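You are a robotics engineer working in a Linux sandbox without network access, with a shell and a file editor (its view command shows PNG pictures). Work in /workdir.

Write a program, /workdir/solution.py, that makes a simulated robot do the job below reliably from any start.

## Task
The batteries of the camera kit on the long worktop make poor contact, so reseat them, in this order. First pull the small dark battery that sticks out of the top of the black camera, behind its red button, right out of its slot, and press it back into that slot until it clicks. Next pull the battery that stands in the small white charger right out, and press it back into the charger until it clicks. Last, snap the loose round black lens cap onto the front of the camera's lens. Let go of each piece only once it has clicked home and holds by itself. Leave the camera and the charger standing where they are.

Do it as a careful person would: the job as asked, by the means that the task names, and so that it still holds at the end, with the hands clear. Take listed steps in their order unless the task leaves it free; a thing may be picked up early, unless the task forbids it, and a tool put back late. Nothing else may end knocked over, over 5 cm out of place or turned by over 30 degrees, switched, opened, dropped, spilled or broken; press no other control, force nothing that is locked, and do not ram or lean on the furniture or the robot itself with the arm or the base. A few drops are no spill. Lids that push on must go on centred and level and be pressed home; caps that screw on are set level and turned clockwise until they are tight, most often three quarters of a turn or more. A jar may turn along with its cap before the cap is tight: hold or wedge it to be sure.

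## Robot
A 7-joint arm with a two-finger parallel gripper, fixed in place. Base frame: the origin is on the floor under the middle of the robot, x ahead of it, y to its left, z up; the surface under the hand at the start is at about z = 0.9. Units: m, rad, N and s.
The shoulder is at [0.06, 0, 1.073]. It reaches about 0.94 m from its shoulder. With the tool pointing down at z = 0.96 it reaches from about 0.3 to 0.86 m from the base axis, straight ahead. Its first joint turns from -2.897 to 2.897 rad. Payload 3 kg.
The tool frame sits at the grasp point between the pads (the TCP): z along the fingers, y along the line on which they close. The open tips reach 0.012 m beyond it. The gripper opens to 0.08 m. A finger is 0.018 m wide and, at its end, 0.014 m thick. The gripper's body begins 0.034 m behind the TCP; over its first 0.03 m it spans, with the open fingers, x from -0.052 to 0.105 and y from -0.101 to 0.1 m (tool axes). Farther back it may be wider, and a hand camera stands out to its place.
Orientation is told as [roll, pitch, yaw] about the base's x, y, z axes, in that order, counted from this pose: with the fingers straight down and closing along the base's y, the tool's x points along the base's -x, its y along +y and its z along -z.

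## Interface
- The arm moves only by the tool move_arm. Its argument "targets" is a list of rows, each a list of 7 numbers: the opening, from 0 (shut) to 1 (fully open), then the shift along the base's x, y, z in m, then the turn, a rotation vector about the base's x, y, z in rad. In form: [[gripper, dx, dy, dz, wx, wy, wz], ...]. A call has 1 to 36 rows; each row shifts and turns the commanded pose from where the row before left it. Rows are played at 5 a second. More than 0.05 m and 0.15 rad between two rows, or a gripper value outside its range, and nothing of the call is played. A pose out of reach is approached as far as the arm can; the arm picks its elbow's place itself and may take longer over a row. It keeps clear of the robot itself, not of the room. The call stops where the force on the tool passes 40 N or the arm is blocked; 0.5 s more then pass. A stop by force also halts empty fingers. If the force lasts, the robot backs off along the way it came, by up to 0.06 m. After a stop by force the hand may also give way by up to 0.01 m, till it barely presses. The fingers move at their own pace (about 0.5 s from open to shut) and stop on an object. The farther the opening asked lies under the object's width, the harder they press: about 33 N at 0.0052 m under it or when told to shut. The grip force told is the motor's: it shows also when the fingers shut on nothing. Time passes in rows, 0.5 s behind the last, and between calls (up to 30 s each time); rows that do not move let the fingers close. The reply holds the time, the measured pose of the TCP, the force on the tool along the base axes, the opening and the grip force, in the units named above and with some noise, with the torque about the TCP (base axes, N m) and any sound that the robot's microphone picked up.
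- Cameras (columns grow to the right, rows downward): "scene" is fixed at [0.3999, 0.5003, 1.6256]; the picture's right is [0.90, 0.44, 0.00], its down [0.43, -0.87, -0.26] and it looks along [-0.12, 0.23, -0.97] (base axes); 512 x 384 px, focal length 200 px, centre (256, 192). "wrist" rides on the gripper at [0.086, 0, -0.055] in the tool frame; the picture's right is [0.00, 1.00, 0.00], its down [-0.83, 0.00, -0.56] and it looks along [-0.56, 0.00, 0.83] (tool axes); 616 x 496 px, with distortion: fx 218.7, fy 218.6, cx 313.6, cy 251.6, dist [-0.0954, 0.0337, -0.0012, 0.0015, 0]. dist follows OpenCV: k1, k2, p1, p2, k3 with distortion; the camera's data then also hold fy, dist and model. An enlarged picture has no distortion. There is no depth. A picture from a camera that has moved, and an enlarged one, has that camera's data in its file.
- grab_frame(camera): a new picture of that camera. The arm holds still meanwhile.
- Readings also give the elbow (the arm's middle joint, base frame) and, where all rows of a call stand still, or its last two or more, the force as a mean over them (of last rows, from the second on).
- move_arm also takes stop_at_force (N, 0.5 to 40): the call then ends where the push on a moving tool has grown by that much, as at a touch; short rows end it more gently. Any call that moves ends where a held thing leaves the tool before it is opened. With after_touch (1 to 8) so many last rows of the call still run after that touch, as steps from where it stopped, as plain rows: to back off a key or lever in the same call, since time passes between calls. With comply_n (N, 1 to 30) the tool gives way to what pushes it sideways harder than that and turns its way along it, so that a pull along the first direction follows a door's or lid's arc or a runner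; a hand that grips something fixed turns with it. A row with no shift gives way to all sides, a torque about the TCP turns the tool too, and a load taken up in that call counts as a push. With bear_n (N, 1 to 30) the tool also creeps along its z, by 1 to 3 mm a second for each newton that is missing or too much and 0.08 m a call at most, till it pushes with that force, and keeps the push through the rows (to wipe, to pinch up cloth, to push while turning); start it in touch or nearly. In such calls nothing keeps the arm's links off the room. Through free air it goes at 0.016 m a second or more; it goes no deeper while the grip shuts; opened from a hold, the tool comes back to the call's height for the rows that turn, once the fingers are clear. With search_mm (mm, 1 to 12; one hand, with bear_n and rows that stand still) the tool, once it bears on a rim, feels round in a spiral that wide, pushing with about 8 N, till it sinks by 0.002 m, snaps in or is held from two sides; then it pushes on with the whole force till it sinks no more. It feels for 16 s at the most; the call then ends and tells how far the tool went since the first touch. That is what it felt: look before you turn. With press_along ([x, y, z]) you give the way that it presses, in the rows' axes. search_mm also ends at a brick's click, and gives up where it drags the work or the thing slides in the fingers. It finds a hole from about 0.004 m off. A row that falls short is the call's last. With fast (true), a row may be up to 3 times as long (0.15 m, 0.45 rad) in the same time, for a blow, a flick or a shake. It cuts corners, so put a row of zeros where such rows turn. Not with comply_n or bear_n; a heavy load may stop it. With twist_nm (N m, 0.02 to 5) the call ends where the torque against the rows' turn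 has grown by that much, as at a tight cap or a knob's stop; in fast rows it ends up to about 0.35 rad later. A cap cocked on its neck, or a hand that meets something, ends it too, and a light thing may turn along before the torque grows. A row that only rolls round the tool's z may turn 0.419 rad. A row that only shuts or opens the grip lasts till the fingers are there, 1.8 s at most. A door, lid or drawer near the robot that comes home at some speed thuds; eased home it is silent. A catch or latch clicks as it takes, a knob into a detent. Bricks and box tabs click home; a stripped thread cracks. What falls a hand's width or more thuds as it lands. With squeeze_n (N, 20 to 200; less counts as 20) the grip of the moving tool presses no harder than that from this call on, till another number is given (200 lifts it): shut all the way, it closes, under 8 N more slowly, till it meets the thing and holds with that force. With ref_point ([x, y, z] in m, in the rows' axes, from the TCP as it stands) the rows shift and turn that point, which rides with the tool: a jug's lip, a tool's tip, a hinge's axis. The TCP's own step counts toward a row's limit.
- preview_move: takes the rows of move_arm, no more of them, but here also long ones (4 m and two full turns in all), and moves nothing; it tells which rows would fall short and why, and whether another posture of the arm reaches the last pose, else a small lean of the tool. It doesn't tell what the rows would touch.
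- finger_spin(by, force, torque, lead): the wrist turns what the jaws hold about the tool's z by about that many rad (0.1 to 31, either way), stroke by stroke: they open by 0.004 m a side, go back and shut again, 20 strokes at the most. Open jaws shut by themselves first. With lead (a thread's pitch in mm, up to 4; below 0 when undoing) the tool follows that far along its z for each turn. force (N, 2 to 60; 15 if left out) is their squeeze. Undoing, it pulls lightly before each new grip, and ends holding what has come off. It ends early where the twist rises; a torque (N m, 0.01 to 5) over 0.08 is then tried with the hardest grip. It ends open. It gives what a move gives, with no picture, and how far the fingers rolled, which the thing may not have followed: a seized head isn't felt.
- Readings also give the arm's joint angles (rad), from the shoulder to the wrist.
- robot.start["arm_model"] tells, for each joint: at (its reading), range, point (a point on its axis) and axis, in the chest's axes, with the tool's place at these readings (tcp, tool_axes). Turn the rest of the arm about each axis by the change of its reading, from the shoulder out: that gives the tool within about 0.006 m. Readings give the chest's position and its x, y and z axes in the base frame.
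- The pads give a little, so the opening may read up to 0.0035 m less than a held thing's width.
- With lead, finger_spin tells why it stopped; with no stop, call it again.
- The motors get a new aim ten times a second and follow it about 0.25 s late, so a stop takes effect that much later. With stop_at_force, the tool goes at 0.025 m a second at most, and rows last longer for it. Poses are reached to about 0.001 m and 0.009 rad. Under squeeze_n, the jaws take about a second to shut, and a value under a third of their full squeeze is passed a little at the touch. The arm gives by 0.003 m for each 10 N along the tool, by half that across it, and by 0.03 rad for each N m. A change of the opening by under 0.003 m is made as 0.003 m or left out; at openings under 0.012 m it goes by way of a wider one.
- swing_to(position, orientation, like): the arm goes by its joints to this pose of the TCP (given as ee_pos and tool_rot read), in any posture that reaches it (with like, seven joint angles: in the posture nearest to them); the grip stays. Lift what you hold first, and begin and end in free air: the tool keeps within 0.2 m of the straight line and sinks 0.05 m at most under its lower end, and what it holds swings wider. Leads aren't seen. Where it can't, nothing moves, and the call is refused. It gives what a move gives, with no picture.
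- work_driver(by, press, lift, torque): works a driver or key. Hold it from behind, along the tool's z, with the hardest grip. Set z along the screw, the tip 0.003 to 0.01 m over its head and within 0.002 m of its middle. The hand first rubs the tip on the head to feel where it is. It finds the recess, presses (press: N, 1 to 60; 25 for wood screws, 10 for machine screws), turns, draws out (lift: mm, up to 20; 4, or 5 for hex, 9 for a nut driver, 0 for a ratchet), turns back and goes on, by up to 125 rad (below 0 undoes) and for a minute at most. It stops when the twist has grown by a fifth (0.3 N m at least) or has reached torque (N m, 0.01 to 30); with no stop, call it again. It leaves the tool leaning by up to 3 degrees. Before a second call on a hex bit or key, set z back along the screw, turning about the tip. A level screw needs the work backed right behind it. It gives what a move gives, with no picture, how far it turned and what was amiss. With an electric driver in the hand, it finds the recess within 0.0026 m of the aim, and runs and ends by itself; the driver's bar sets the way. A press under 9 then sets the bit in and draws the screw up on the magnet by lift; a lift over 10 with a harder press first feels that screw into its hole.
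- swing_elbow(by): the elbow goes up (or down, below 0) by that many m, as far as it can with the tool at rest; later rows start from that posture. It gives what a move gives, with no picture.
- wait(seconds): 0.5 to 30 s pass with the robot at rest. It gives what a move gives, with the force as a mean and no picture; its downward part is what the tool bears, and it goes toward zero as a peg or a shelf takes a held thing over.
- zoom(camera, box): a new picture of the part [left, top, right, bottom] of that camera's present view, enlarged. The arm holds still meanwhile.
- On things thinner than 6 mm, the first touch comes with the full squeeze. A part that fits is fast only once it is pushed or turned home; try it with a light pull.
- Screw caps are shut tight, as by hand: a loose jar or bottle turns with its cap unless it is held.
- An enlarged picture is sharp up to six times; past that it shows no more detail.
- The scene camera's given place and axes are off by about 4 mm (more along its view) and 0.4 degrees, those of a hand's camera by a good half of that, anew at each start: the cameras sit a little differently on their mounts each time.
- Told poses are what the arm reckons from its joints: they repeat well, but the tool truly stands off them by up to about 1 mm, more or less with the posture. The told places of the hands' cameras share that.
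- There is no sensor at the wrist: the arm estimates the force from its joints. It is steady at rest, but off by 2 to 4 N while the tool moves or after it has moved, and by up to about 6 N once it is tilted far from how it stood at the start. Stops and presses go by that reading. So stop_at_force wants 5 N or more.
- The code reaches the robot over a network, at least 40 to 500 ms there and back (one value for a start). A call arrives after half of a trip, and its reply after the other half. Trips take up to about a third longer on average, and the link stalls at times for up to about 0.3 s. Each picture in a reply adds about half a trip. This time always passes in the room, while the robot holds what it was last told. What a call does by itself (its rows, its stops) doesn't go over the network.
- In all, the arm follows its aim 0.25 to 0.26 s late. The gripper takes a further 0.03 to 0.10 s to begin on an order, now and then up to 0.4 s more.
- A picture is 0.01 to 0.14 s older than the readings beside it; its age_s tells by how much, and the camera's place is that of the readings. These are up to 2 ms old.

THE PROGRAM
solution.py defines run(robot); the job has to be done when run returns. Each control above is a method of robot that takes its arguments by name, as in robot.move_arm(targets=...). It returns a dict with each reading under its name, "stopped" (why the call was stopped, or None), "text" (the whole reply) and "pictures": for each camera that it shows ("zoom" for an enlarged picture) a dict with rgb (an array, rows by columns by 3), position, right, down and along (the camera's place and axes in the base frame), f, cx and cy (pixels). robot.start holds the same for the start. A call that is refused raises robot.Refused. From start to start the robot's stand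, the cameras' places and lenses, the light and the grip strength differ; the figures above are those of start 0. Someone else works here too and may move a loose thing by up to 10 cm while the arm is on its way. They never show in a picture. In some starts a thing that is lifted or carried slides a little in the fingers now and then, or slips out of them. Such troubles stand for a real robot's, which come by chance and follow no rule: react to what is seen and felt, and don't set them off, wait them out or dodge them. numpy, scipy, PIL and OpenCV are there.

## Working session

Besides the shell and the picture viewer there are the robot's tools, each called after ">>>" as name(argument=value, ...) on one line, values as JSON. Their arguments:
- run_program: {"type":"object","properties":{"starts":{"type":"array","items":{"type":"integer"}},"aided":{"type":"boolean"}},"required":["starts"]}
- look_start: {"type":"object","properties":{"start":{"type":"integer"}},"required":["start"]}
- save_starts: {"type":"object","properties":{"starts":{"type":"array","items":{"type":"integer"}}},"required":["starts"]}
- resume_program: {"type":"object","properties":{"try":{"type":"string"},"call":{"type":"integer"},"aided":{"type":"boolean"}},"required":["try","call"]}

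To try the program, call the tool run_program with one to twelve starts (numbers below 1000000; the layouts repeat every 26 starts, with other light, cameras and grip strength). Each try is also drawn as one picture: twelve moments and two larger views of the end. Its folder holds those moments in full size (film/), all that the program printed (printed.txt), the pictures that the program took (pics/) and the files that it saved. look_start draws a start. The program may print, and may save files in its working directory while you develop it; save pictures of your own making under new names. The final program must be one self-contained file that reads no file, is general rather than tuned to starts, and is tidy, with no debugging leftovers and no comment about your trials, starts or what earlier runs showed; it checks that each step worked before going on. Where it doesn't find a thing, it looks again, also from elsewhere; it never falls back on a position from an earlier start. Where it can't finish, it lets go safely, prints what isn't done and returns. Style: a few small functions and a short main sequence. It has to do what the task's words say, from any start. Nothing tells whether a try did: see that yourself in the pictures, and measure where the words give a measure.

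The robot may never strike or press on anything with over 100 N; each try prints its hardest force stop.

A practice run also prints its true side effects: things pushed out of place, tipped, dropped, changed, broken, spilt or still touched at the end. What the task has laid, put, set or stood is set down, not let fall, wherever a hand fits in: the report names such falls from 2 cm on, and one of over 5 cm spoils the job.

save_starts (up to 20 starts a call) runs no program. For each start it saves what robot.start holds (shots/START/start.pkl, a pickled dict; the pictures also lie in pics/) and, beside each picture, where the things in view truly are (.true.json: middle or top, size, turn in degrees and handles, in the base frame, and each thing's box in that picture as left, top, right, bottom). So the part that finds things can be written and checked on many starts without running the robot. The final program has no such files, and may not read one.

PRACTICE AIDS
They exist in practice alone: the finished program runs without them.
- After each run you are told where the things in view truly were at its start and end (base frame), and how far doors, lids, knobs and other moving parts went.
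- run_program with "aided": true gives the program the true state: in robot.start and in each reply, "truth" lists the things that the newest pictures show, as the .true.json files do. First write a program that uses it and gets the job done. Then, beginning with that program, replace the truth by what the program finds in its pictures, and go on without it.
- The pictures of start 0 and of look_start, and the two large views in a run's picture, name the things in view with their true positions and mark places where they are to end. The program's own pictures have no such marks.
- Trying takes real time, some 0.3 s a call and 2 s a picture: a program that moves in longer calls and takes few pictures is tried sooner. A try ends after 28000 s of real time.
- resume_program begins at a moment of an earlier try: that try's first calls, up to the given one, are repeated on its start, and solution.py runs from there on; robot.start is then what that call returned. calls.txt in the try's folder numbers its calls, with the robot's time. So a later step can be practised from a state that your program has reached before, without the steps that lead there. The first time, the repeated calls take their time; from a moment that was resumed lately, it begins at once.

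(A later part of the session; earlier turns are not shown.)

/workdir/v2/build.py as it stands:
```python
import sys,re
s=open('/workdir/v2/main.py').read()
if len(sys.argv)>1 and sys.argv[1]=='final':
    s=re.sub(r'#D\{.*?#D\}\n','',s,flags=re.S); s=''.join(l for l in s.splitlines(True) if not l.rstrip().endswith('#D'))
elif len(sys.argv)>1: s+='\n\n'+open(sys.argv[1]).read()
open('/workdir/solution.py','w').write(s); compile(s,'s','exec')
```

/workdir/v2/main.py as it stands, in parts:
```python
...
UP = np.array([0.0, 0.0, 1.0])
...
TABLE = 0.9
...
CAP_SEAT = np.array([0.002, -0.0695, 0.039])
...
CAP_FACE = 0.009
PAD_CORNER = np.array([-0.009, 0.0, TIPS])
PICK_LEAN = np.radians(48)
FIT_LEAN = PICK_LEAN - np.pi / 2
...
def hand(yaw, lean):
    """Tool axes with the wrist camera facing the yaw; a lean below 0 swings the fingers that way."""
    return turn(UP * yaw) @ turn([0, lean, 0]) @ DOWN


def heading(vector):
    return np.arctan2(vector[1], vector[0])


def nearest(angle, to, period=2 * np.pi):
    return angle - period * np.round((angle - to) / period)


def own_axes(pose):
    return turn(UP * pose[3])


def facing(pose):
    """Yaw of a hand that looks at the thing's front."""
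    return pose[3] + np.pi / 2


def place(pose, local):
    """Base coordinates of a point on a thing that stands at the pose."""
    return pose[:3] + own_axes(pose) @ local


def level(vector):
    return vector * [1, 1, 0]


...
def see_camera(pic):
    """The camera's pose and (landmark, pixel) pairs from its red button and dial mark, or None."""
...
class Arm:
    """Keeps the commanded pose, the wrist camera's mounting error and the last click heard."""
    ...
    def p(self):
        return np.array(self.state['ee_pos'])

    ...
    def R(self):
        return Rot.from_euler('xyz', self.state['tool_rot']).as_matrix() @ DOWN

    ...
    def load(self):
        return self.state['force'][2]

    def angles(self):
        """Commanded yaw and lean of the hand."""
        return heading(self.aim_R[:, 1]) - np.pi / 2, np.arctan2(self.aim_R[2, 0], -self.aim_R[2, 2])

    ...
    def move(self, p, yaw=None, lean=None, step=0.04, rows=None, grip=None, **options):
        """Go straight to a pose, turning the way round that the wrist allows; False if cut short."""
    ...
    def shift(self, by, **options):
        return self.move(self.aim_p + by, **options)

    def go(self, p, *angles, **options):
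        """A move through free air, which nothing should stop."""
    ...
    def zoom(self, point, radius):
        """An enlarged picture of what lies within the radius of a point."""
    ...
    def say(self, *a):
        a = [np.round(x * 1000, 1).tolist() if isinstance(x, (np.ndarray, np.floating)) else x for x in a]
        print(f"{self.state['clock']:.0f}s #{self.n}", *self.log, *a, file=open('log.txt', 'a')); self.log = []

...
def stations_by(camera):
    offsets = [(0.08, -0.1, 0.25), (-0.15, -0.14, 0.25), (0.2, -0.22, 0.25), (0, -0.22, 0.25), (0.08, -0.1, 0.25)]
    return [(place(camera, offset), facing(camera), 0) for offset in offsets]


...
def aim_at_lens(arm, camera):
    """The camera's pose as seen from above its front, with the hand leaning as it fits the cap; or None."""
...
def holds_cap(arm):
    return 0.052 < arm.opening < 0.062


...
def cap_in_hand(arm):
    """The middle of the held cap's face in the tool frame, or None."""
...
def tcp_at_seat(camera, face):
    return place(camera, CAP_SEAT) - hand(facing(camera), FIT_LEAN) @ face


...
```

```bash
cd /workdir/v2; cat > t1.py <<'E'
def run(robot):
    arm=Arm(robot); arm.grip=0
    def show(tag): print(tag,np.round(arm.p,3),np.round(np.degrees(arm.angles())),arm.state['joint angles'],[l[:330] for l in arm.state['text'].split('\n') if 'reach' in l])
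    show('start')
    arm.go(level(arm.aim_p) + (TABLE + 0.08) * UP, None, 0.2); show('a')
    y=arm.angles()[0]
    arm.go(arm.aim_p+0.01*UP, y-0.5, 0.6); show('b')
    arm.go(arm.aim_p, y-1.0, 0.2); show('c')
    print([ (j['at'],j['range']) for j in robot.start['arm_model']['joints']] if 'arm_model' in robot.start and 'joints' in robot.start['arm_model'] else str(robot.start.get('arm_model'))[:900])
E
python build.py t1.py
```

```text
(no output)
```

>>> resume_program(try="043_start19", call=85)

```text
start 19: the program ran to its end; ended at 117 s after 4 calls; force stops 0; side effects: camera/cap is still touched; picture: runs/044_start19/film.png
truly, at the start (base frame, m): camera middle [0.31, 0.726, 0.948], turned 0.0 degrees; battery charger middle [0.1, 0.776, 0.921], turned 0.0 degrees; lens focus ring middle [0.312, 0.682, 0.937], turned to 0.0 degrees (shut 0.0, open 90.0)
truly, at the end (base frame, m): camera middle [0.312, 0.728, 0.948], turned 0.0 degrees; battery charger middle [0.1, 0.776, 0.921], turned 0.0 degrees; lens focus ring middle [0.314, 0.684, 0.937], turned to 0.0 degrees (shut 0.0, open 90.0); lens cap middle [0.498, 0.547, 0.954], turned -1.0 degrees; teaspoon middle [0.58, 0.66, 0.907], turned 10.0 degrees; top drawer middle [0.368, 0.578, 0.769], slid to 0.0 (shut 0.0, open 0.475); second drawer middle [0.368, 0.578, 0.628], slid to 0.0 (shut 0.0, open 0.475); kettle middle [0.727, 0.85, 1.014], turned 180.0 degrees; kettle base middle [0.758, 0.85, 0.911], turned 180.0 degrees; kettle lid middle [0.755, 0.849, 1.115], turned to -0.0 degrees (shut 0.0, open 82.0)
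truly, parts that move: lens focus ring turns from 0 (shut) to 90 (open) degrees: 0 at the start, 0 to 0 on the way, 0 at the end; top drawer slides from 0 (shut) to 475 (open) mm: 0 at the start, 0 to 0 on the way, 0 at the end; second drawer slides from 0 (shut) to 475 (open) mm: 0 at the start, 0 to 0 on the way, 0 at the end; kettle lid turns from 0 (shut) to 82 (open) degrees: -0 at the start, -0 to -0 on the way, -0 at the end; third drawer slides from 0 (shut) to 475 (open) mm: 0 at the start, 0 to 0 on the way, 0 at the end
start [0.497 0.547 0.955] [-147.   48.] [1.698, 0.848, -1.127, 1.737, -1.709, -0.363, -0.737] []
a [0.498 0.547 0.963] [-147.   37.] [1.332, 0.798, -0.602, 1.265, -2.857, -0.572, 0.253] ['out of reach, approached as far as the arm can: row 3 (row 3: joint 5, 6 at its end (1 is at the shoulder); short by 0.004 m and 0.087 rad)']
b [0.497 0.546 0.964] [-148.   37.] [1.339, 0.798, -0.611, 1.267, -2.857, -0.576, 0.264] ['out of reach, approached as far as the arm can: row 1 (row 1: joint 5, 6 at its end (1 is at the shoulder); short by 0.001 m and 0.087 rad)']
c [0.497 0.546 0.965] [-148.   37.] [1.34, 0.796, -0.613, 1.271, -2.852, -0.576, 0.271] ['out of reach, approached as far as the arm can: row 1 (row 1: joint 5, 6 at its end (1 is at the shoulder); short by 0.001 m and 0.105 rad)']
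{'at': [1.35385, -0.38013, 0.44646, 2.0827, 0.16197, 1.40778, 1.74655], 'range': [[-2.86234, 2.86234], [-1.72788, 1.72788], [-2.86234, 2.86234], [0.10472, 3.03687], [-2.86234, 2.86234], [-0.57596, 3.12414], [-3.64774, 2.07694]], 'point': [[0.06, 0.0, 0.0], [0.06, 0.0, 0.0], [0.0348, -0.1145, 0.2934], [0.0148, -0.0394, 0.321], [-0.0665, 0.3445, 0.3387], [-0.0665, 0.3445, 0.3387], [-0.0816, 0.4311, 0.2317]], 'axis': [[0.0, 0.0, 1.0], [-0.9766, 0.2152, 0.0], [-0.0799, -0.3624, 0.9286], [-0.9671, -0.1975, -0.1602], [-0.1714, 0.9716, -0.1631], [-0.9848, -0.1739, -0.0011], [0.0012, -0.0006, -1.0]], 'slides': [False, False, False, False, False, False, False], 'tcp': [-0.0815, 0.431, 0.1317], 'tool_axes': [[-1.0, 0.0009, -0.0012], [0.0009, 1.0, -0.0006], [0.0012, -0.0006, -1.0]]}
```

```bash
cd /workdir/v2; cat > t1.py <<'E'
def run(robot):
    arm=Arm(robot)
    camera=np.array([0.31,0.726,0.9,0])
    def show(tag): arm.say(tag,str(np.round(arm.state['joint angles'],1)))
    for spot in ([0.5,0.55,0.9],[0.56,0.62,0.9],[0.44,0.47,0.9]):
      spot=np.array(spot)
      for off in (150,135,120,105):
        arm.go(*stations_by(camera)[0],grip=1)
        yaw=heading(spot)+np.radians(off)
        arm.go(level(spot) + (TABLE + 0.12) * UP, yaw, 0.3)
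        low = spot - hand(yaw, PICK_LEAN) @ PAD_CORNER
        arm.go(low+0.04*UP,yaw,PICK_LEAN); show(f'{spot} {off}')
        arm.go(level(arm.aim_p) + (TABLE + 0.08) * UP, None, 0.2)
        seat = tcp_at_seat(camera, PAD_CORNER + hand(0, PICK_LEAN).T @ UP * CAP_FACE)
        arm.go(seat - np.array([0,0.09,0]) + 0.03 * UP, facing(camera), FIT_LEAN, step=0.025); show('   fit')
E
python build.py t1.py; grep -n -B1 -A3 zoom /workdir/runs/043_start19/calls.txt | tail -22 | tr '\n' ' '
```

```text
58-58 75.9 s move_arm 59:59 76.1 s zoom 60-60 77.9 s move_arm 61-61 79.2 s move_arm 62-62 80.2 s move_arm -- 74-74 96.5 s move_arm 75:75 96.7 s zoom 76-76 99.0 s move_arm 77-77 99.2 s grab_frame 78-78 102.8 s move_arm 79-79 105.0 s move_arm 80:80 105.2 s zoom 81-81 107.1 s move_arm 82-82 108.3 s move_arm 83-83 110.3 s move_arm -- 89-89 120.0 s move_arm 90:90 120.1 s zoom 91-91 123.5 s move_arm 92-92 125.7 s move_arm 93-93 126.8 s move_arm 
```

>>> resume_program(try="043_start19", call=75)

```text
start 19: the program ran to its end; ended at 265 s after 61 calls; force stops 0; side effects: none; picture: runs/045_start19/film.png
truly, at the start (base frame, m): camera middle [0.31, 0.726, 0.948], turned 0.0 degrees; battery charger middle [0.1, 0.776, 0.921], turned 0.0 degrees; lens focus ring middle [0.312, 0.682, 0.937], turned to 0.0 degrees (shut 0.0, open 90.0)
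truly, at the end (base frame, m): camera middle [0.312, 0.728, 0.948], turned 0.0 degrees; battery charger middle [0.1, 0.776, 0.921], turned 0.0 degrees; lens focus ring middle [0.314, 0.684, 0.937], turned to 0.0 degrees (shut 0.0, open 90.0); shutter button middle [0.26, 0.701, 0.973], slid to -0.0 (shut 0.0, open 0.002); camera power button middle [0.26, 0.724, 0.973], slid to -0.0 (shut 0.0, open 0.002); mode dial middle [0.356, 0.739, 0.978], turned to 0.0 degrees (shut 0.0, open 200.0); camera battery middle [0.263, 0.752, 0.963], turned 0.0 degrees; lens cap middle [0.5, 0.55, 0.905], turned 0.0 degrees; top drawer middle [0.368, 0.578, 0.769], slid to 0.0 (shut 0.0, open 0.475); spare battery middle [0.1, 0.782, 0.948], turned 0.0 degrees; teaspoon middle [0.58, 0.66, 0.907], turned 10.0 degrees; second drawer middle [0.368, 0.578, 0.628], slid to 0.0 (shut 0.0, open 0.475); battery charger cord middle [0.119, 0.95, 0.935]
truly, parts that move: lens focus ring turns from 0 (shut) to 90 (open) degrees: 0 at the start, 0 to 0 on the way, 0 at the end; top drawer slides from 0 (shut) to 475 (open) mm: 0 at the start, 0 to 0 on the way, 0 at the end; second drawer slides from 0 (shut) to 475 (open) mm: 0 at the start, 0 to 0 on the way, 0 at the end; kettle lid turns from 0 (shut) to 82 (open) degrees: -0 at the start, -0 to -0 on the way, -0 at the end; shutter button slides from 0 (shut) to 2 (open) mm: -0 at the start, -0 to -0 on the way, -0 at the end; camera power button slides from 0 (shut) to 2 (open) mm: -0 at the start, -0 to -0 on the way, -0 at the end; mode dial turns from 0 (shut) to 200 (open) degrees: 0 at the start, 0 to 0 on the way, 0 at the end; kettle switch turns from 0 (shut) to 14 (open) degrees: 0 at the start, 0 to 0 on the way, 0 at the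 end
```

```bash
cd /workdir/runs; cat 045*/log.txt | cut -c1-200
```

```text
107s #0 [0.5  0.55 0.9 ] 150 [ 1.2  0.5 -0.3  1.9 -1.4  0.3 -1.3]
113s #0    fit [ 0.7  0.2  0.5  2.2  1.3  0.1 -1.7]
122s #0 [0.5  0.55 0.9 ] 135 [ 1.1  0.5 -0.2  1.9 -1.2  0.6 -1.2]
128s #0    fit [ 0.7  0.2  0.6  2.2  1.3  0.1 -1.6]
135s #0 [0.5  0.55 0.9 ] 120 [ 1.1  0.5 -0.1  1.8 -1.1  0.9 -1.2]
141s #0    fit [ 0.6  0.2  0.6  2.2  1.3  0.1 -1.7]
149s #0 [0.5  0.55 0.9 ] 105 [ 1.1  0.6 -0.1  1.6 -0.9  1.1 -1.1]
155s #0    fit [ 0.6  0.3  0.6  2.2  1.3  0.1 -1.6]
164s #0 [0.56 0.62 0.9 ] 150 [ 1.   0.7 -0.2  1.6 -1.1  0.4 -1.6]
172s #0    fit [ 0.5  0.3  0.7  2.2  1.3  0.1 -1.6]
179s #0 [0.56 0.62 0.9 ] 135 [ 1.   0.7 -0.1  1.5 -1.1  0.7 -1.4]
186s #0    fit [ 0.4  0.3  0.9  2.2  1.2  0.  -1.6]
193s #0 [0.56 0.62 0.9 ] 120 [ 1.   0.8 -0.   1.3 -1.   1.  -1.3]
199s #0    fit [ 0.3  0.3  1.   2.3  1.1  0.  -1.5]
206s #0 [0.56 0.62 0.9 ] 105 [ 1.1  1.   0.   1.  -0.9  1.3 -1.3]
211s #0    fit [ 0.2  0.4  1.1  2.3  0.8 -0.1 -1.3]
220s #0 [0.44 0.47 0.9 ] 150 [ 0.6  0.2  0.3  2.2 -1.7  0.5 -1. ]
226s #0    fit [ 0.3  0.3  1.   2.3  1.1  0.  -1.5]
234s #0 [0.44 0.47 0.9 ] 135 [ 0.7  0.2  0.3  2.2 -1.4  0.7 -1. ]
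240s #0    fit [ 0.4  0.3  0.9  2.2  1.2  0.1 -1.6]
247s #0 [0.44 0.47 0.9 ] 120 [ 0.9  0.3  0.2  2.1 -1.2  0.9 -1. ]
253s #0    fit [ 0.6  0.3  0.7  2.2  1.3  0.1 -1.7]
260s #0 [0.44 0.47 0.9 ] 105 [ 1.   0.4  0.1  2.  -1.   1.1 -0.9]
265s #0    fit [ 0.6  0.3  0.6  2.2  1.3  0.1 -1.7]
```

```bash
cd /workdir/v2; cat > t2.py <<'E'
def run(robot):
    import glob, json
    arm=Arm(robot); arm.grip=0; arm.keep=lambda p:None; arm.latched=False
    arm.mount_error=np.array(ERR); rng=np.random.default_rng(SEED)
    camera=home=np.array(HOME); F0=PAD_CORNER + hand(0, PICK_LEAN).T @ UP * CAP_FACE
    say=arm.say; arm.say=lambda *a:None
    for trial in range(N):
        seen=aim_at_lens(arm,camera)
        if seen is None or not holds_cap(arm) or abs(nearest(seen[3]-home[3],0))>0.4 or np.linalg.norm((seen-home)[:2])>0.06: say('end',str(seen)); return
        moved=(seen-camera); camera=seen; K=own_axes(camera); ahead=K[:,1]
        du,dz,pitch,back,over=PAR(rng)
        seat=tcp_at_seat(camera,F0)
        arm.go(seat-(back+0.03)*ahead,facing(camera),FIT_LEAN+pitch,step=0.03); arm.go(seat-back*ahead,step=0.025)
        face=cap_in_hand(arm)
        if face is None: say('noface'); return
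        tilt=arm.truth.get('lens cap',{}).get('tilt')
        target=place(camera,CAP_SEAT+[du,0,dz])-hand(facing(camera),FIT_LEAN+pitch)@face
        stroke=target-arm.p; arm.aim_R=arm.R; arm.log=[]
        lean0=np.arctan2(arm.R[2,0],-arm.R[2,2])-FIT_LEAN; yaw0=nearest(heading(arm.R[:,1])-np.pi/2-facing(camera),0)
        arm.shift(stroke*(1+over/np.linalg.norm(stroke)),yaw=facing(camera),lean=FIT_LEAN+pitch,rows=1,fast=True)
        rec=dict(ok=arm.latched,du=du*1e3,dz=dz*1e3,pitch=pitch*57.3,back=float(stroke@ahead)*1e3,over=over*1e3,face=(hand(0,PICK_LEAN)@(face-F0)*1e3).tolist(),end=(K.T@(arm.p-target)*1e3).tolist(),stroke=(K.T@stroke*1e3).tolist(),tilt=tilt,lean0=lean0*57.3,yaw0=yaw0*57.3,log=' '.join(arm.log),q=arm.state['joint angles'])
        c0=camera; arm.zoom(place(camera,0.04*UP),0.1); t=arm.truth['camera']
        rec['cam']=(K.T@(np.array(t['centre'])-camera[:3])*1e3).tolist()[:2]+[nearest(t['yaw']-np.degrees(camera[3]),0,360)]
        arm.log=[]
        if arm.latched:
            arm.shift(0.001*UP); arm.move(tcp_at_seat(home,face)+0.008*own_axes(home)[:,1]+0.001*UP,yaw=facing(home),rows=10); rec['drag']=arm.latched
            ahead=own_axes(home)[:,1]
            for k in range(3):
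                if arm.latched: arm.shift(-0.06*ahead,rows=1,fast=True)
                if arm.latched: arm.shift(0.06*ahead,rows=10)
            rec['popped']=not arm.latched
        else: arm.go(arm.aim_p-0.03*ahead,step=0.015)
        print(json.dumps(rec),file=open('taps.txt','a'))
        if arm.latched: say('stuck'); return
        arm.zoom(place(camera,0.04*UP),0.1); t=arm.truth['camera']; camera=np.r_[t['centre'][:2],TABLE,np.radians(t['yaw'])]
E
cat > mk.py <<'E'
import sys,glob,pickle,re,os
run,seed,n,par=sys.argv[1:5]
d=f'/workdir/runs/{run}'; f=sorted(glob.glob(d+'/*cap_in_hand.pkl'))[0]; p=pickle.load(open(f,'rb')); k=int(os.path.basename(f)[:3])
calls=[l.split()[0] for l in open(d+'/calls.txt') if 'zoom' in l or 'grab' in l]
from main import *
cam=see_camera(pickle.load(open(sorted(glob.glob(d+'/*aim_at_lens.pkl'))[0],'rb')))[0]
open('t2x.py','w').write(f"ERR={p['error'].tolist()}\nHOME={cam.tolist()}\nSEED={seed}\nN={n}\nPAR=lambda r:{par}\n"+open('t2.py').read())
os.system('python build.py t2x.py'); print('call',calls[k])
E
python mk.py 043_start21 1 30 "(r.uniform(-.001,.001),r.uniform(-.0018,.0018),r.uniform(-.05,.05),r.choice([.048,.065]),r.choice([.012,.02]))"
```

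```text
call 88
```

>>> resume_program(try="043_start21", call=88, aided=true)

```text
start 21: the program ran to its end; ended at 128 s after 16 calls; force stops 0; side effects: camera lens is still touched; camera/cap is still touched; picture: runs/046_start21/film.png
truly, at the start (base frame, m): camera middle [0.31, 0.676, 0.948], turned 0.0 degrees; battery charger middle [0.1, 0.726, 0.921], turned 0.0 degrees; lens focus ring middle [0.312, 0.632, 0.937], turned to 0.0 degrees (shut 0.0, open 90.0)
truly, at the end (base frame, m): camera middle [0.311, 0.685, 0.949], turned 2.0 degrees; battery charger middle [0.1, 0.726, 0.921], turned 0.0 degrees; lens cap middle [0.316, 0.619, 0.939], turned -176.0 degrees; shutter button middle [0.26, 0.657, 0.974], slid to -0.0 (shut 0.0, open 0.002); mode dial middle [0.355, 0.698, 0.978], turned to 0.0 degrees (shut 0.0, open 200.0); camera battery middle [0.262, 0.707, 0.963], turned 2.0 degrees; top drawer middle [0.368, 0.528, 0.769], slid to 0.0 (shut 0.0, open 0.475); spare battery middle [0.1, 0.732, 0.948], turned 0.0 degrees; teaspoon middle [0.58, 0.61, 0.907], turned 10.0 degrees; second drawer middle [0.368, 0.528, 0.628], slid to 0.0 (shut 0.0, open 0.475); battery charger cord middle [0.119, 0.9, 0.935]; kettle base cord middle [0.582, 0.948, 0.93]
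truly, parts that move: lens focus ring turns from 0 (shut) to 90 (open) degrees: 0 at the start, 0 to 1.1 on the way, 1.1 at the end; top drawer slides from 0 (shut) to 475 (open) mm: 0 at the start, 0 to 0 on the way, 0 at the end; second drawer slides from 0 (shut) to 475 (open) mm: 0 at the start, 0 to 0 on the way, 0 at the end; kettle lid turns from 0 (shut) to 82 (open) degrees: -0 at the start, -0 to -0 on the way, -0 at the end; third drawer slides from 0 (shut) to 475 (open) mm: 0 at the start, 0 to 0 on the way, 0 at the end; shutter button slides from 0 (shut) to 2 (open) mm: -0 at the start, -0 to -0 on the way, -0 at the end; mode dial turns from 0 (shut) to 200 (open) degrees: 0 at the start, 0 to 0 on the way, 0 at the end; camera power button slides from 0 (shut) to 2 (open) mm: -0 at the start, -0 to -0 on the way, -0 at the end
```

```bash
cd /workdir/v2; cat > taps.py <<'E'
import sys,glob,json,numpy as np
for f in sorted(glob.glob(f'/workdir/runs/{sys.argv[1]}*/taps.txt')):
    print(f.split('/')[3])
    for l in open(f):
        r=json.loads(l); R=lambda v,n=1:str(np.round(v,n)).replace('  ',' ')
        print('OK' if r['ok'] else '--',f"du{r['du']:.1f} dz{r['dz']:.1f} p{r['pitch']:.1f} b{r['back']:.0f}+{r['over']:.0f} f{R(r['face'])} e{R(r['end'])} t{r['tilt']} cam{R(r['cam'],0)}",r.get('drag',''),r['log'].replace('[run:','[') if r['log']!='[run:snap]' else '')
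E
python taps.py 046; cat /workdir/runs/046*/log.txt
```

```text
046_start21
OK du0.0 dz1.6 p-2.0 b64+20 f[ 1.9 0.6 -0.8] e[ 0.9 19.3 -1.5] t93 cam[ 2. 21. -0.] True 
128s #0 stuck
```

```bash
cd /workdir/v2; python - <<'E'
s=open('t2.py').read()
s=s.replace("""            for k in range(3):
                if arm.latched: arm.shift(-0.06*ahead,rows=1,fast=True)
                if arm.latched: arm.shift(0.06*ahead,rows=10)
""","""            for k in range(4):
                if arm.latched: arm.shift([0.012*UP-0.03*ahead,-0.02*ahead,-0.01*UP-0.06*ahead,-0.1*ahead][k],yaw=facing(home)+[0,0.3,0,0][k],rows=1,fast=True); rec['log']+=f' k{k}'
                if arm.latched: arm.move(tcp_at_seat(home,face)+0.008*ahead,yaw=facing(home),rows=12)
""")
open('t2.py','w').write(s)
E
python mk.py 043_start21 2 30 "(r.uniform(-.001,.001),r.uniform(-.0018,.0018),r.uniform(-.05,.05),r.choice([.048,.065]),r.choice([.012,.02]))"
```

```text
call 88
```

>>> resume_program(try="043_start21", call=88, aided=true)

```text
start 21: the program ran to its end; ended at 174 s after 66 calls; force stops 0; side effects: camera/cap is still touched; picture: runs/047_start21/film.png
truly, at the start (base frame, m): camera middle [0.31, 0.676, 0.948], turned 0.0 degrees; battery charger middle [0.1, 0.726, 0.921], turned 0.0 degrees; lens focus ring middle [0.312, 0.632, 0.937], turned to 0.0 degrees (shut 0.0, open 90.0)
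truly, at the end (base frame, m): camera middle [0.307, 0.698, 0.948], turned 9.0 degrees; battery charger middle [0.1, 0.726, 0.921], turned 0.0 degrees; lens cap middle [0.32, 0.633, 0.937], turned -171.0 degrees; shutter button middle [0.26, 0.663, 0.973], slid to -0.0 (shut 0.0, open 0.002); mode dial middle [0.349, 0.716, 0.978], turned to 0.0 degrees (shut 0.0, open 200.0); camera battery middle [0.255, 0.714, 0.963], turned 9.0 degrees; top drawer middle [0.368, 0.528, 0.769], slid to 0.0 (shut 0.0, open 0.475); spare battery middle [0.1, 0.732, 0.948], turned 0.0 degrees; teaspoon middle [0.58, 0.61, 0.907], turned 10.0 degrees; second drawer middle [0.368, 0.528, 0.628], slid to 0.0 (shut 0.0, open 0.475); battery charger cord middle [0.119, 0.9, 0.935]; kettle base cord middle [0.582, 0.948, 0.93]; battery charger plug middle [0.13, 1.001, 1.07], turned 0.0 degrees; kettle base plug middle [0.52, 1.001, 1.07], turned 0.0 degrees; kettle middle [0.727, 0.8, 1.014], turned 180.0 degrees
truly, parts that move: lens focus ring turns from 0 (shut) to 90 (open) degrees: 0 at the start, 0 to 3.1 on the way, 3.1 at the end; shutter button slides from 0 (shut) to 2 (open) mm: -0 at the start, -0 to -0 on the way, -0 at the end; mode dial turns from 0 (shut) to 200 (open) degrees: 0 at the start, 0 to 0 on the way, 0 at the end; top drawer slides from 0 (shut) to 475 (open) mm: 0 at the start, 0 to 0 on the way, 0 at the end; second drawer slides from 0 (shut) to 475 (open) mm: 0 at the start, 0 to 0 on the way, 0 at the end; camera power button slides from 0 (shut) to 2 (open) mm: -0 at the start, -0 to -0 on the way, -0 at the end; third drawer slides from 0 (shut) to 475 (open) mm: 0 at the start, 0 to 0 on the way, 0 at the end
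```

```bash
cd /workdir/v2; python taps.py 047; cat /workdir/runs/047*/log.txt
```

```text
047_start21
-- du-0.5 dz-0.7 p1.8 b47+12 f[ 1.6 1. -0.7] e[ 2. 11.5 0.3] t89 cam[ 0. 14. 3.]  
OK du0.2 dz0.8 p-1.8 b64+12 f[ 1.2 1.5 -0.6] e[-0.5 12.1 -0.2] t95 cam[ 2. 13. -0.] True [snap] k0 k1 k2
OK du-0.5 dz0.6 p0.4 b46+12 f[ 1.5 0.9 -1.2] e[ 0.2 11.8 -1. ] t88 cam[ 1. 12. -0.] True [snap] k0 k1 k2
-- du-0.1 dz0.6 p-0.4 b47+20 f[ 1.7 0.7 -0.5] e[-0.2 20.4 0.3] t94 cam[-1. 21. 1.]  
-- du0.9 dz0.7 p-0.6 b46+12 f[ 2.  1.2 -0.3] e[ 1.2 10.8 -0.1] t91 cam[-1. 14. 4.]  
-- du-0.3 dz0.0 p2.2 b63+20 f[ 2.  0.7 -0.3] e[ 1.3 19.4 1. ] t88 cam[ 1. 20. 2.]  
174s #0 [run:snap] stuck
```

```bash
cd /workdir/v2; python - <<'E'
s=open('t2.py').read()
s=s.replace("for k in range(4):","for k in range(6):").replace("[0.012*UP-0.03*ahead,-0.02*ahead,-0.01*UP-0.06*ahead,-0.1*ahead][k],yaw=facing(home)+[0,0.3,0,0][k]","[-0.01*UP-0.06*ahead,-0.014*UP-0.06*ahead,-0.012*UP-0.08*ahead][k%3],yaw=facing(home)")
s=s.replace("tcp_at_seat(home,face)+0.008*ahead,yaw=facing(home),rows=12","tcp_at_seat(home,face),yaw=facing(home),rows=12").replace("+0.008*own_axes(home)[:,1]","")
open('t2.py','w').write(s)
E
python mk.py 043_start21 3 40 "(r.uniform(-.0015,.0015),r.uniform(-.0018,.0018),r.uniform(-.05,.05),r.choice([.048,.065]),.012)"
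```

```text
call 88
```

>>> resume_program(try="043_start21", call=88, aided=true)

```text
start 21: the program ran to its end; ended at 286 s after 206 calls; force stops 0; side effects: camera/cap is still touched; picture: runs/048_start21/film.png
truly, at the start (base frame, m): camera middle [0.31, 0.676, 0.948], turned 0.0 degrees; battery charger middle [0.1, 0.726, 0.921], turned 0.0 degrees; lens focus ring middle [0.312, 0.632, 0.937], turned to 0.0 degrees (shut 0.0, open 90.0)
truly, at the end (base frame, m): camera middle [0.291, 0.736, 0.948], turned 17.0 degrees; battery charger middle [0.1, 0.726, 0.921], turned 0.0 degrees; lens focus ring middle [0.306, 0.694, 0.937], turned to 7.2 degrees (shut 0.0, open 90.0); lens cap middle [0.319, 0.649, 1.095], turned -170.0 degrees; shutter button middle [0.249, 0.695, 0.973], slid to -0.0 (shut 0.0, open 0.002); camera power button middle [0.242, 0.717, 0.973], slid to -0.0 (shut 0.0, open 0.002); mode dial middle [0.33, 0.759, 0.978], turned to 0.0 degrees (shut 0.0, open 200.0); camera battery middle [0.238, 0.745, 0.963], turned 16.0 degrees; spare battery middle [0.1, 0.732, 0.948], turned 0.0 degrees; teaspoon middle [0.58, 0.61, 0.907], turned 10.0 degrees; top drawer middle [0.368, 0.528, 0.769], slid to 0.0 (shut 0.0, open 0.475); battery charger cord middle [0.119, 0.9, 0.935]; jar of chickpeas middle [0.214, 0.949, 1.342], turned 17.0 degrees; kettle base plug middle [0.52, 1.001, 1.07], turned 0.0 degrees; kettle base cord middle [0.582, 0.948, 0.93]; jar of corn flakes middle [0.102, 0.949, 1.342], turned 9.0 degrees
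truly, parts that move: lens focus ring turns from 0 (shut) to 90 (open) degrees: 0 at the start, 0 to 7.2 on the way, 7.2 at the end; shutter button slides from 0 (shut) to 2 (open) mm: -0 at the start, -0 to -0 on the way, -0 at the end; mode dial turns from 0 (shut) to 200 (open) degrees: 0 at the start, 0 to 0 on the way, 0 at the end; top drawer slides from 0 (shut) to 475 (open) mm: 0 at the start, 0 to 0 on the way, 0 at the end; second drawer slides from 0 (shut) to 475 (open) mm: 0 at the start, 0 to 0 on the way, 0 at the end; camera power button slides from 0 (shut) to 2 (open) mm: -0 at the start, -0 to -0 on the way, -0 at the end; third drawer slides from 0 (shut) to 475 (open) mm: 0 at the start, 0 to 0 on the way, 0 at the end
```

```bash
cd /workdir/v2; python taps.py 048; cat /workdir/runs/048*/log.txt
```

```text
048_start21
-- du-1.2 dz-0.9 p1.7 b64+12 f[ 1.8 0.9 -0.5] e[-0.4 12.2 0.1] t89 cam[-3. 18. 5.]  
OK du-1.2 dz-0.2 p-0.1 b64+12 f[ 1.7 1.1 -0.6] e[-0. 10.3 -0.3] t94 cam[ 0. 11. 1.] False 
OK du-1.0 dz0.8 p-2.2 b47+12 f[ 1.3 1.1 -0.5] e[-0.3 11.1 -1.7] t92 cam[ 0. 11. -1.] True [snap] k0
-- du0.1 dz-0.2 p0.5 b46+12 f[ 1.6 1.1 -1.2] e[ 1.6 12.4 -0.5] t87 cam[-1. 15. 3.]  
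-- du0.7 dz1.6 p-1.2 b47+12 f[ 1.8 1.1 -0.6] e[ 0.5 11.5 0.6] t90 cam[ 1. 15. 1.]  
-- du0.6 dz-0.7 p-2.9 b64+12 f[ 1.8 0.9 -1. ] e[ 1.5 11.1 -0.5] t92 cam[-2. 14. 5.]  
OK du1.4 dz-0.7 p-1.1 b47+12 f[ 2.1 0.8 -0.8] e[ 0.6 11.5 0.3] t90 cam[ 3. 12. -1.] True [snap] k0
-- du0.3 dz-0.1 p1.6 b64+12 f[ 1.7 1. -0.7] e[ 0.3 12.3 -0.1] t88 cam[ 1. 18. 2.]  
OK du-1.4 dz0.7 p-0.7 b48+12 f[ 2.  0.8 -0.5] e[-0.1 11.8 -0.8] t94 cam[ 1. 12. -0.] False 
-- du0.5 dz1.6 p-1.7 b47+12 f[ 2.2 0.8 -0.8] e[ 0.9 11.4 -0.8] t90 cam[ 1. 14. 2.]  
-- du0.4 dz-0.7 p1.4 b47+12 f[ 2.1 1.2 -0.8] e[-0.2 12.1 -1.1] t88 cam[-2. 15. 3.]  
OK du-0.8 dz1.2 p0.9 b64+12 f[ 2.1 0.9 -0.6] e[-0.2 11.4 -1. ] t89 cam[ 1. 13. -1.] True [snap] k0
OK du0.5 dz1.2 p-0.4 b64+12 f[ 2.6 0.8 -0.6] e[-0. 11.5 -0. ] t92 cam[ 2. 12. -1.] True [snap] k0
-- du1.1 dz-1.4 p2.0 b65+12 f[ 2.  1.2 -0.6] e[ 0.3 11.6 0.9] t88 cam[ 1. 15. 2.]  
-- du-0.3 dz-0.1 p-2.0 b49+12 f[ 1.8 1.1 -0.3] e[ 0.7 11.6 -0.6] t95 cam[-1. 16. 4.]  
OK du-0.6 dz1.3 p-1.3 b65+12 f[ 2.  0.9 -0.3] e[ 0.2 11.3 -1.2] t93 cam[ 1. 13. -1.] True [snap] k0
-- du0.2 dz-0.4 p0.6 b66+12 f[ 2.9 1.2 -0.3] e[ 0.6 12.  0.1] t89 cam[-1. 19. 4.]  
OK du-1.0 dz0.9 p1.4 b49+12 f[ 2.  0.7 -0. ] e[ 0.5 12.2 -0.3] t91 cam[ 1. 13. -1.] True [snap] k0
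-- du0.2 dz1.5 p-1.7 b48+12 f[ 2.  0.6 -0.6] e[ 0.5 11.5 0.2] t102 cam[-2. 18. 6.]  
-- du-1.0 dz1.7 p0.7 b67+12 f[ 2.  0.7 -0.3] e[ 0.9 12. -0.1] t95 cam[-5. 27. 4.]  
-- du0.3 dz1.7 p1.6 b49+12 f[2.2 0.9 0.1] e[ 0.4 11.8 0.4] t93 cam[-4. 17. 5.]  
285s #0 end [0.29036441 0.73556021 0.89999039 0.29134099]
```

```bash
cd /workdir/v2; python - <<'E'
s=open('t2.py').read()
s=s.replace("stroke=target-arm.p; arm.aim_R=arm.R; arm.log=[]","stroke=target-arm.p; arm.log=[]; pre=(K.T@(arm.p-arm.aim_p)*1e3).tolist()")
s=s.replace("rec=dict(ok=arm.latched,","rec=dict(pre=pre,ok=arm.latched,")
s=s.replace(">0.06: say('end'",">0.08: say('end'")
open('t2.py','w').write(s)
E
python mk.py 043_start21 4 45 "(r.uniform(-.0025,.0005),r.uniform(-.0008,.0022),0,r.choice([.048,.065]),.012)"
```

```text
call 88
```

>>> resume_program(try="043_start21", call=88, aided=true)

```text
start 21: the program ran to its end; ended at 406 s after 329 calls; force stops 0; side effects: camera/cap is still touched; picture: runs/049_start21/film.png
truly, at the start (base frame, m): camera middle [0.31, 0.676, 0.948], turned 0.0 degrees; battery charger middle [0.1, 0.726, 0.921], turned 0.0 degrees; lens focus ring middle [0.312, 0.632, 0.937], turned to 0.0 degrees (shut 0.0, open 90.0)
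truly, at the end (base frame, m): camera middle [0.32, 0.704, 0.948], turned -1.0 degrees; battery charger middle [0.1, 0.726, 0.921], turned 0.0 degrees; lens focus ring middle [0.321, 0.66, 0.938], turned to 22.2 degrees (shut 0.0, open 90.0); lens cap middle [0.32, 0.638, 0.938], turned 179.0 degrees; shutter button middle [0.267, 0.678, 0.974], slid to -0.0 (shut 0.0, open 0.002); mode dial middle [0.364, 0.714, 0.978], turned to 0.0 degrees (shut 0.0, open 200.0); camera battery middle [0.272, 0.729, 0.963], turned -1.0 degrees; top drawer middle [0.368, 0.528, 0.769], slid to 0.0 (shut 0.0, open 0.475); spare battery middle [0.1, 0.732, 0.948], turned 0.0 degrees; teaspoon middle [0.58, 0.61, 0.907], turned 10.0 degrees; second drawer middle [0.368, 0.528, 0.628], slid to 0.0 (shut 0.0, open 0.475); battery charger cord middle [0.119, 0.9, 0.935]; kettle base cord middle [0.582, 0.948, 0.93]; battery charger plug middle [0.13, 1.001, 1.07], turned 0.0 degrees; kettle base plug middle [0.52, 1.001, 1.07], turned 0.0 degrees; kettle middle [0.727, 0.8, 1.014], turned 180.0 degrees
truly, parts that move: lens focus ring turns from 0 (shut) to 90 (open) degrees: 0 at the start, 0 to 22.2 on the way, 22.2 at the end; shutter button slides from 0 (shut) to 2 (open) mm: -0 at the start, -0 to -0 on the way, -0 at the end; mode dial turns from 0 (shut) to 200 (open) degrees: 0 at the start, 0 to 0 on the way, 0 at the end; top drawer slides from 0 (shut) to 475 (open) mm: 0 at the start, 0 to 0 on the way, 0 at the end; second drawer slides from 0 (shut) to 475 (open) mm: 0 at the start, 0 to 0 on the way, 0 at the end; camera power button slides from 0 (shut) to 2 (open) mm: -0 at the start, -0 to -0 on the way, -0 at the end; third drawer slides from 0 (shut) to 475 (open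) mm: 0 at the start, 0 to 0 on the way, 0 at the end; kettle switch turns from 0 (shut) to 14 (open) degrees: 0 at the start, 0 to 0 on the way, 0 at the end
```

```bash
cd /workdir/v2; cat > taps.py <<'E'
import sys,glob,json,numpy as np
for f in sorted(glob.glob(f'/workdir/runs/{sys.argv[1]}*/taps.txt')):
    rs=[json.loads(l) for l in open(f)]; A=lambda k:np.array([r[k] for r in rs]); ok=A('ok')
    print(f.split('/')[3],ok.sum(),'of',len(rs),'face',A('face').mean(0).round(1),A('face').std(0).round(1),'end',A('end').mean(0).round(1),A('end').std(0).round(1),'drag',[int(r['drag']) for r in rs if 'drag' in r].count(0),'tilt',A('tilt').tolist())
    print('  short',ok[A('back')<56].mean().round(2),'long',ok[A('back')>56].mean().round(2) if (A('back')>56).any() else '')
    if 'pre' in rs[0]:
        for i in (0,2):
            X=np.c_[A('pre')[:,i],A('stroke')[:,i],np.ones(len(rs))]; c=np.linalg.lstsq(X,A('end')[:,i],rcond=None)[0]
            print('  end~pre,stroke,1',c.round(2),'res',(A('end')[:,i]-X@c).std().round(2),'pre',A('pre')[:,i].mean().round(1),A('pre')[:,i].std().round(1))
    G=[[' ']*57 for _ in range(15)]
    for a,o in ((0,0),(1,29)):
      for r in rs:
        x=int(np.clip(round((r['du']+a*r['end'][0])*4)+14,0,27)); y=int(np.clip(7-round((r['dz']+a*r['end'][2])*2),0,14))
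        c=G[y][x+o]; n='O' if r['ok'] else 'x'; G[y][x+o]=n if c in (' ',n) else '%'
    for y,g in enumerate(G):
        if ''.join(g).strip(): g[14]=g[14].replace(' ','.'); g[43]=g[43].replace(' ','.'); g[28]='|'; print(f'{(7-y)/2:5.1f}',''.join(g).rstrip())
E
python taps.py 04[89]; cat /workdir/runs/049*/log.txt
```

```text
048_start21 8 of 21 face [ 2.   0.9 -0.5] [0.3 0.2 0.3] end [ 0.4 11.6 -0.3] [0.5 0.5 0.6] drag 2 tilt [89, 94, 92, 87, 90, 92, 90, 88, 94, 90, 88, 89, 92, 88, 95, 93, 89, 91, 102, 95, 93]
  short 0.36 long 0.4
  2.5               .             |              .    x
  2.0               .             |              .  x
  1.5           x O .xxx          |              x  x
  1.0           OO  . O           |              . O
  0.5         O     .             |            O .     x
  0.0          O   xxx            |        O O O . x
 -0.5               .xx   O       |         O    . xx  xxO
 -1.0          x    .             |       x O    .        x
 -1.5               .    x        |              .
 -2.0               .             |              .x
049_start21 23 of 32 face [ 2.3  1.1 -0.8] [0.5 0.2 0.3] end [ 0.2 11.4 -0.5] [0.4 0.5 0.6] drag 5 tilt [91, 91, 90, 91, 90, 90, 90, 91, 91, 91, 90, 96, 94, 90, 90, 90, 91, 90, 91, 91, 91, 90, 90, 89, 89, 89, 90, 91, 90, 90, 90, 90]
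  short 0.67 long 0.75
  end~pre,stroke,1 [-0.16  0.08  0.26] res 0.34 pre 0.4 1.2
  end~pre,stroke,1 [-0.33 -0.13 -0.74] res 0.56 pre 0.0 0.5
  2.5               .             |              x   x
  2.0         O O xx.O            |           x  .
  1.5          O% O .             |          O   .
  1.0      OO   O   O             |          O  O.
  0.5       OO  O   .%x           |         O  O .  x   x
  0.0       O xOO%  .             |     OOOO O O .%  O
 -0.5        O  x  OO             |     O     OO O O
 -1.0               .             |      O x xx O.O
406s #0 [run:snap] stuck
```

```bash
cd /workdir/v2; python mk.py 043_start16 5 40 "(r.uniform(-.0025,.0025),r.uniform(-.0008,.0016),0,.055,.012)"; python mk.py 043_start23 5 40 "(r.uniform(-.0025,.0025),r.uniform(-.0008,.0016),0,.055,.012)";  python mk.py 043_start16 5 40 "(r.uniform(-.0025,.0025),r.uniform(-.0008,.0016),0,.055,.012)"
```

```text
call 100
call 102
call 100
```

>>> resume_program(try="043_start16", call=100, aided=true)

```text
start 16: the program ran to its end; ended at 462 s after 311 calls; force stops 0; side effects: camera/cap is still touched; picture: runs/050_start16/film.png
truly, at the start (base frame, m): camera middle [0.676, -0.36, 0.948], turned -90.0 degrees; battery charger middle [0.726, -0.15, 0.921], turned -90.0 degrees; lens focus ring middle [0.632, -0.362, 0.937], turned to 0.0 degrees (shut 0.0, open 90.0); mode dial middle [0.687, -0.404, 0.978], turned to 0.0 degrees (shut 0.0, open 200.0); camera battery middle [0.699, -0.311, 0.962], turned -90.0 degrees
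truly, at the end (base frame, m): camera middle [0.658, -0.363, 0.948], turned -88.0 degrees; battery charger middle [0.726, -0.151, 0.921], turned -90.0 degrees; lens focus ring middle [0.615, -0.367, 0.937], turned to 16.9 degrees (shut 0.0, open 90.0); lens cap middle [0.592, -0.368, 0.937], turned 92.0 degrees; shutter button middle [0.629, -0.312, 0.973], slid to -0.0 (shut 0.0, open 0.002); mode dial middle [0.671, -0.407, 0.978], turned to 0.0 degrees (shut 0.0, open 200.0); camera battery middle [0.68, -0.314, 0.963], turned -87.0 degrees; spare battery middle [0.733, -0.151, 0.948], turned -90.0 degrees; teaspoon middle [0.61, -0.63, 0.907], turned -80.0 degrees; second drawer middle [0.528, -0.418, 0.628], slid to 0.0 (shut 0.0, open 0.475); battery charger cord middle [0.9, -0.169, 0.935]
truly, parts that move: lens focus ring turns from 0 (shut) to 90 (open) degrees: 0 at the start, 0 to 16.9 on the way, 16.9 at the end; mode dial turns from 0 (shut) to 200 (open) degrees: 0 at the start, 0 to 0 on the way, 0 at the end; top drawer slides from 0 (shut) to 475 (open) mm: 0 at the start, 0 to 0 on the way, 0 at the end; second drawer slides from 0 (shut) to 475 (open) mm: 0 at the start, 0 to 0 on the way, 0 at the end; kettle lid turns from 0 (shut) to 82 (open) degrees: -0 at the start, -0 to -0 on the way, -0 at the end; kettle switch turns from 0 (shut) to 14 (open) degrees: 0 at the start, 0 to 0 on the way, 0 at the end; third drawer slides from 0 (shut) to 475 (open) mm: 0 at the start, 0 to 0 on the way, 0 at the end; shutter button slides from 0 (shut) to 2 (open) mm: -0 at the start, -0 to -0 on the way, -0 at the end
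```

```bash
cd /workdir/v2; python taps.py 050; cat /workdir/runs/050*/log.txt; python mk.py 043_start23 6 40 "(r.uniform(-.0025,.0025),r.uniform(-.0008,.0016),0,.055,.012)"
```

```text
050_start16 20 of 31 face [ 1.2 -0.3 -0.1] [0.3 0.2 0.3] end [ 0.5 11.4 -0.3] [0.6 0.5 0.7] drag 8 tilt [90, 90, 90, 91, 90, 90, 93, 93, 90, 90, 90, 90, 91, 91, 91, 91, 90, 90, 88, 92, 89, 88, 90, 88, 91, 91, 89, 89, 89, 91, 90]
  short 0.65 long 
  end~pre,stroke,1 [-0.25  0.11  0.18] res 0.43 pre -0.9 0.8
  end~pre,stroke,1 [-0.35 -0.07 -0.18] res 0.59 pre 0.8 1.1
  3.0               .             |       x      .
  2.0               .             |              .      x
  1.5     xx   x OOx.   x         |            O .         x
  1.0       OO     x.    xx O     |    x         x
  0.5             O .   x O       |          x  xO       x
  0.0      x  OO    OO O  O       |       O  O  OO O      x OO
 -0.5             O .   O   O     |          O  OO O OO  O    O
 -1.0               .   O  x      |   x     O    O
 -2.5               .             |              .           x
462s #0 [run:snap] stuck
call 102
```

>>> resume_program(try="043_start23", call=102, aided=true)

```text
start 23: the program ran to its end; ended at 389 s after 220 calls; force stops 0; side effects: camera was pushed out of place; camera/cap is still touched; picture: runs/051_start23/film.png
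truly, at the start (base frame, m): camera middle [0.31, 0.676, 0.948], turned 0.0 degrees; battery charger middle [0.1, 0.726, 0.921], turned 0.0 degrees; lens focus ring middle [0.312, 0.632, 0.937], turned to 0.0 degrees (shut 0.0, open 90.0); shutter button middle [0.258, 0.649, 0.973], slid to -0.0 (shut 0.0, open 0.002); camera power button middle [0.258, 0.672, 0.973], slid to -0.0 (shut 0.0, open 0.002); mode dial middle [0.354, 0.687, 0.978], turned to 0.0 degrees (shut 0.0, open 200.0); camera battery middle [0.261, 0.699, 0.962], turned 0.0 degrees; lens cap middle [0.5, 0.5, 0.905], turned 0.0 degrees
truly, at the end (base frame, m): camera middle [0.317, 0.733, 0.948], turned -2.0 degrees; battery charger middle [0.1, 0.726, 0.921], turned 0.0 degrees; lens focus ring middle [0.318, 0.689, 0.937], turned to 15.7 degrees (shut 0.0, open 90.0); lens cap middle [0.315, 0.613, 0.938], turned 139.0 degrees; shutter button middle [0.265, 0.708, 0.973], slid to -0.0 (shut 0.0, open 0.002); mode dial middle [0.362, 0.743, 0.978], turned to 0.0 degrees (shut 0.0, open 200.0); camera battery middle [0.269, 0.758, 0.963], turned -2.0 degrees; top drawer middle [0.368, 0.528, 0.769], slid to 0.0 (shut 0.0, open 0.475); spare battery middle [0.101, 0.732, 0.948], turned 0.0 degrees; teaspoon middle [0.58, 0.61, 0.907], turned 10.0 degrees; second drawer middle [0.368, 0.528, 0.628], slid to 0.0 (shut 0.0, open 0.475); battery charger cord middle [0.119, 0.9, 0.935]; kettle base cord middle [0.582, 0.948, 0.93]
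truly, parts that move: lens focus ring turns from 0 (shut) to 90 (open) degrees: 0 at the start, 0 to 15.8 on the way, 15.7 at the end; shutter button slides from 0 (shut) to 2 (open) mm: -0 at the start, -0 to -0 on the way, -0 at the end; camera power button slides from 0 (shut) to 2 (open) mm: -0 at the start, -0 to -0 on the way, -0 at the end; mode dial turns from 0 (shut) to 200 (open) degrees: 0 at the start, 0 to 0 on the way, 0 at the end; top drawer slides from 0 (shut) to 475 (open) mm: 0 at the start, 0 to 0 on the way, 0 at the end; second drawer slides from 0 (shut) to 475 (open) mm: 0 at the start, 0 to 0 on the way, 0 at the end; kettle lid turns from 0 (shut) to 82 (open) degrees: -0 at the start, -0 to -0 on the way, -0 at the end; kettle switch turns from 0 (shut) to 14 (open) degrees: 0 at the start, 0 to 0 on the way, 0 at the end
```

```bash
cd /workdir/v2; python taps.py 051; cat /workdir/runs/051*/log.txt
```

```text
051_start23 11 of 21 face [ 2.2 -0.6  0.7] [0.5 0.2 0.4] end [-0.2 11.3 -0.7] [0.5 0.5 0.5] drag 2 tilt [90, 91, 91, 97, 94, 93, 91, 91, 91, 90, 97, 94, 92, 92, 91, 91, 91, 91, 89, 91, 90]
  short 0.5 long 1.0
  end~pre,stroke,1 [-0.41  0.04  0.2 ] res 0.35 pre 0.7 0.7
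  end~pre,stroke,1 [-0.12  0.02 -0.61] res 0.45 pre 0.2 0.6
  1.5     x x   O O .             |  x           .
  1.0      x        .      O      |   x    x     .
  0.5        Ox    O.    x    O   |        O     .      OO
  0.0            O  .OOx   OOx    |         O  O .  O O   x
 -0.5      x        .  xx         |       Ox   O O     O
 -1.0               .             |              .   xx  x
 -1.5               .             |   x          .x
389s #0 stuck
```

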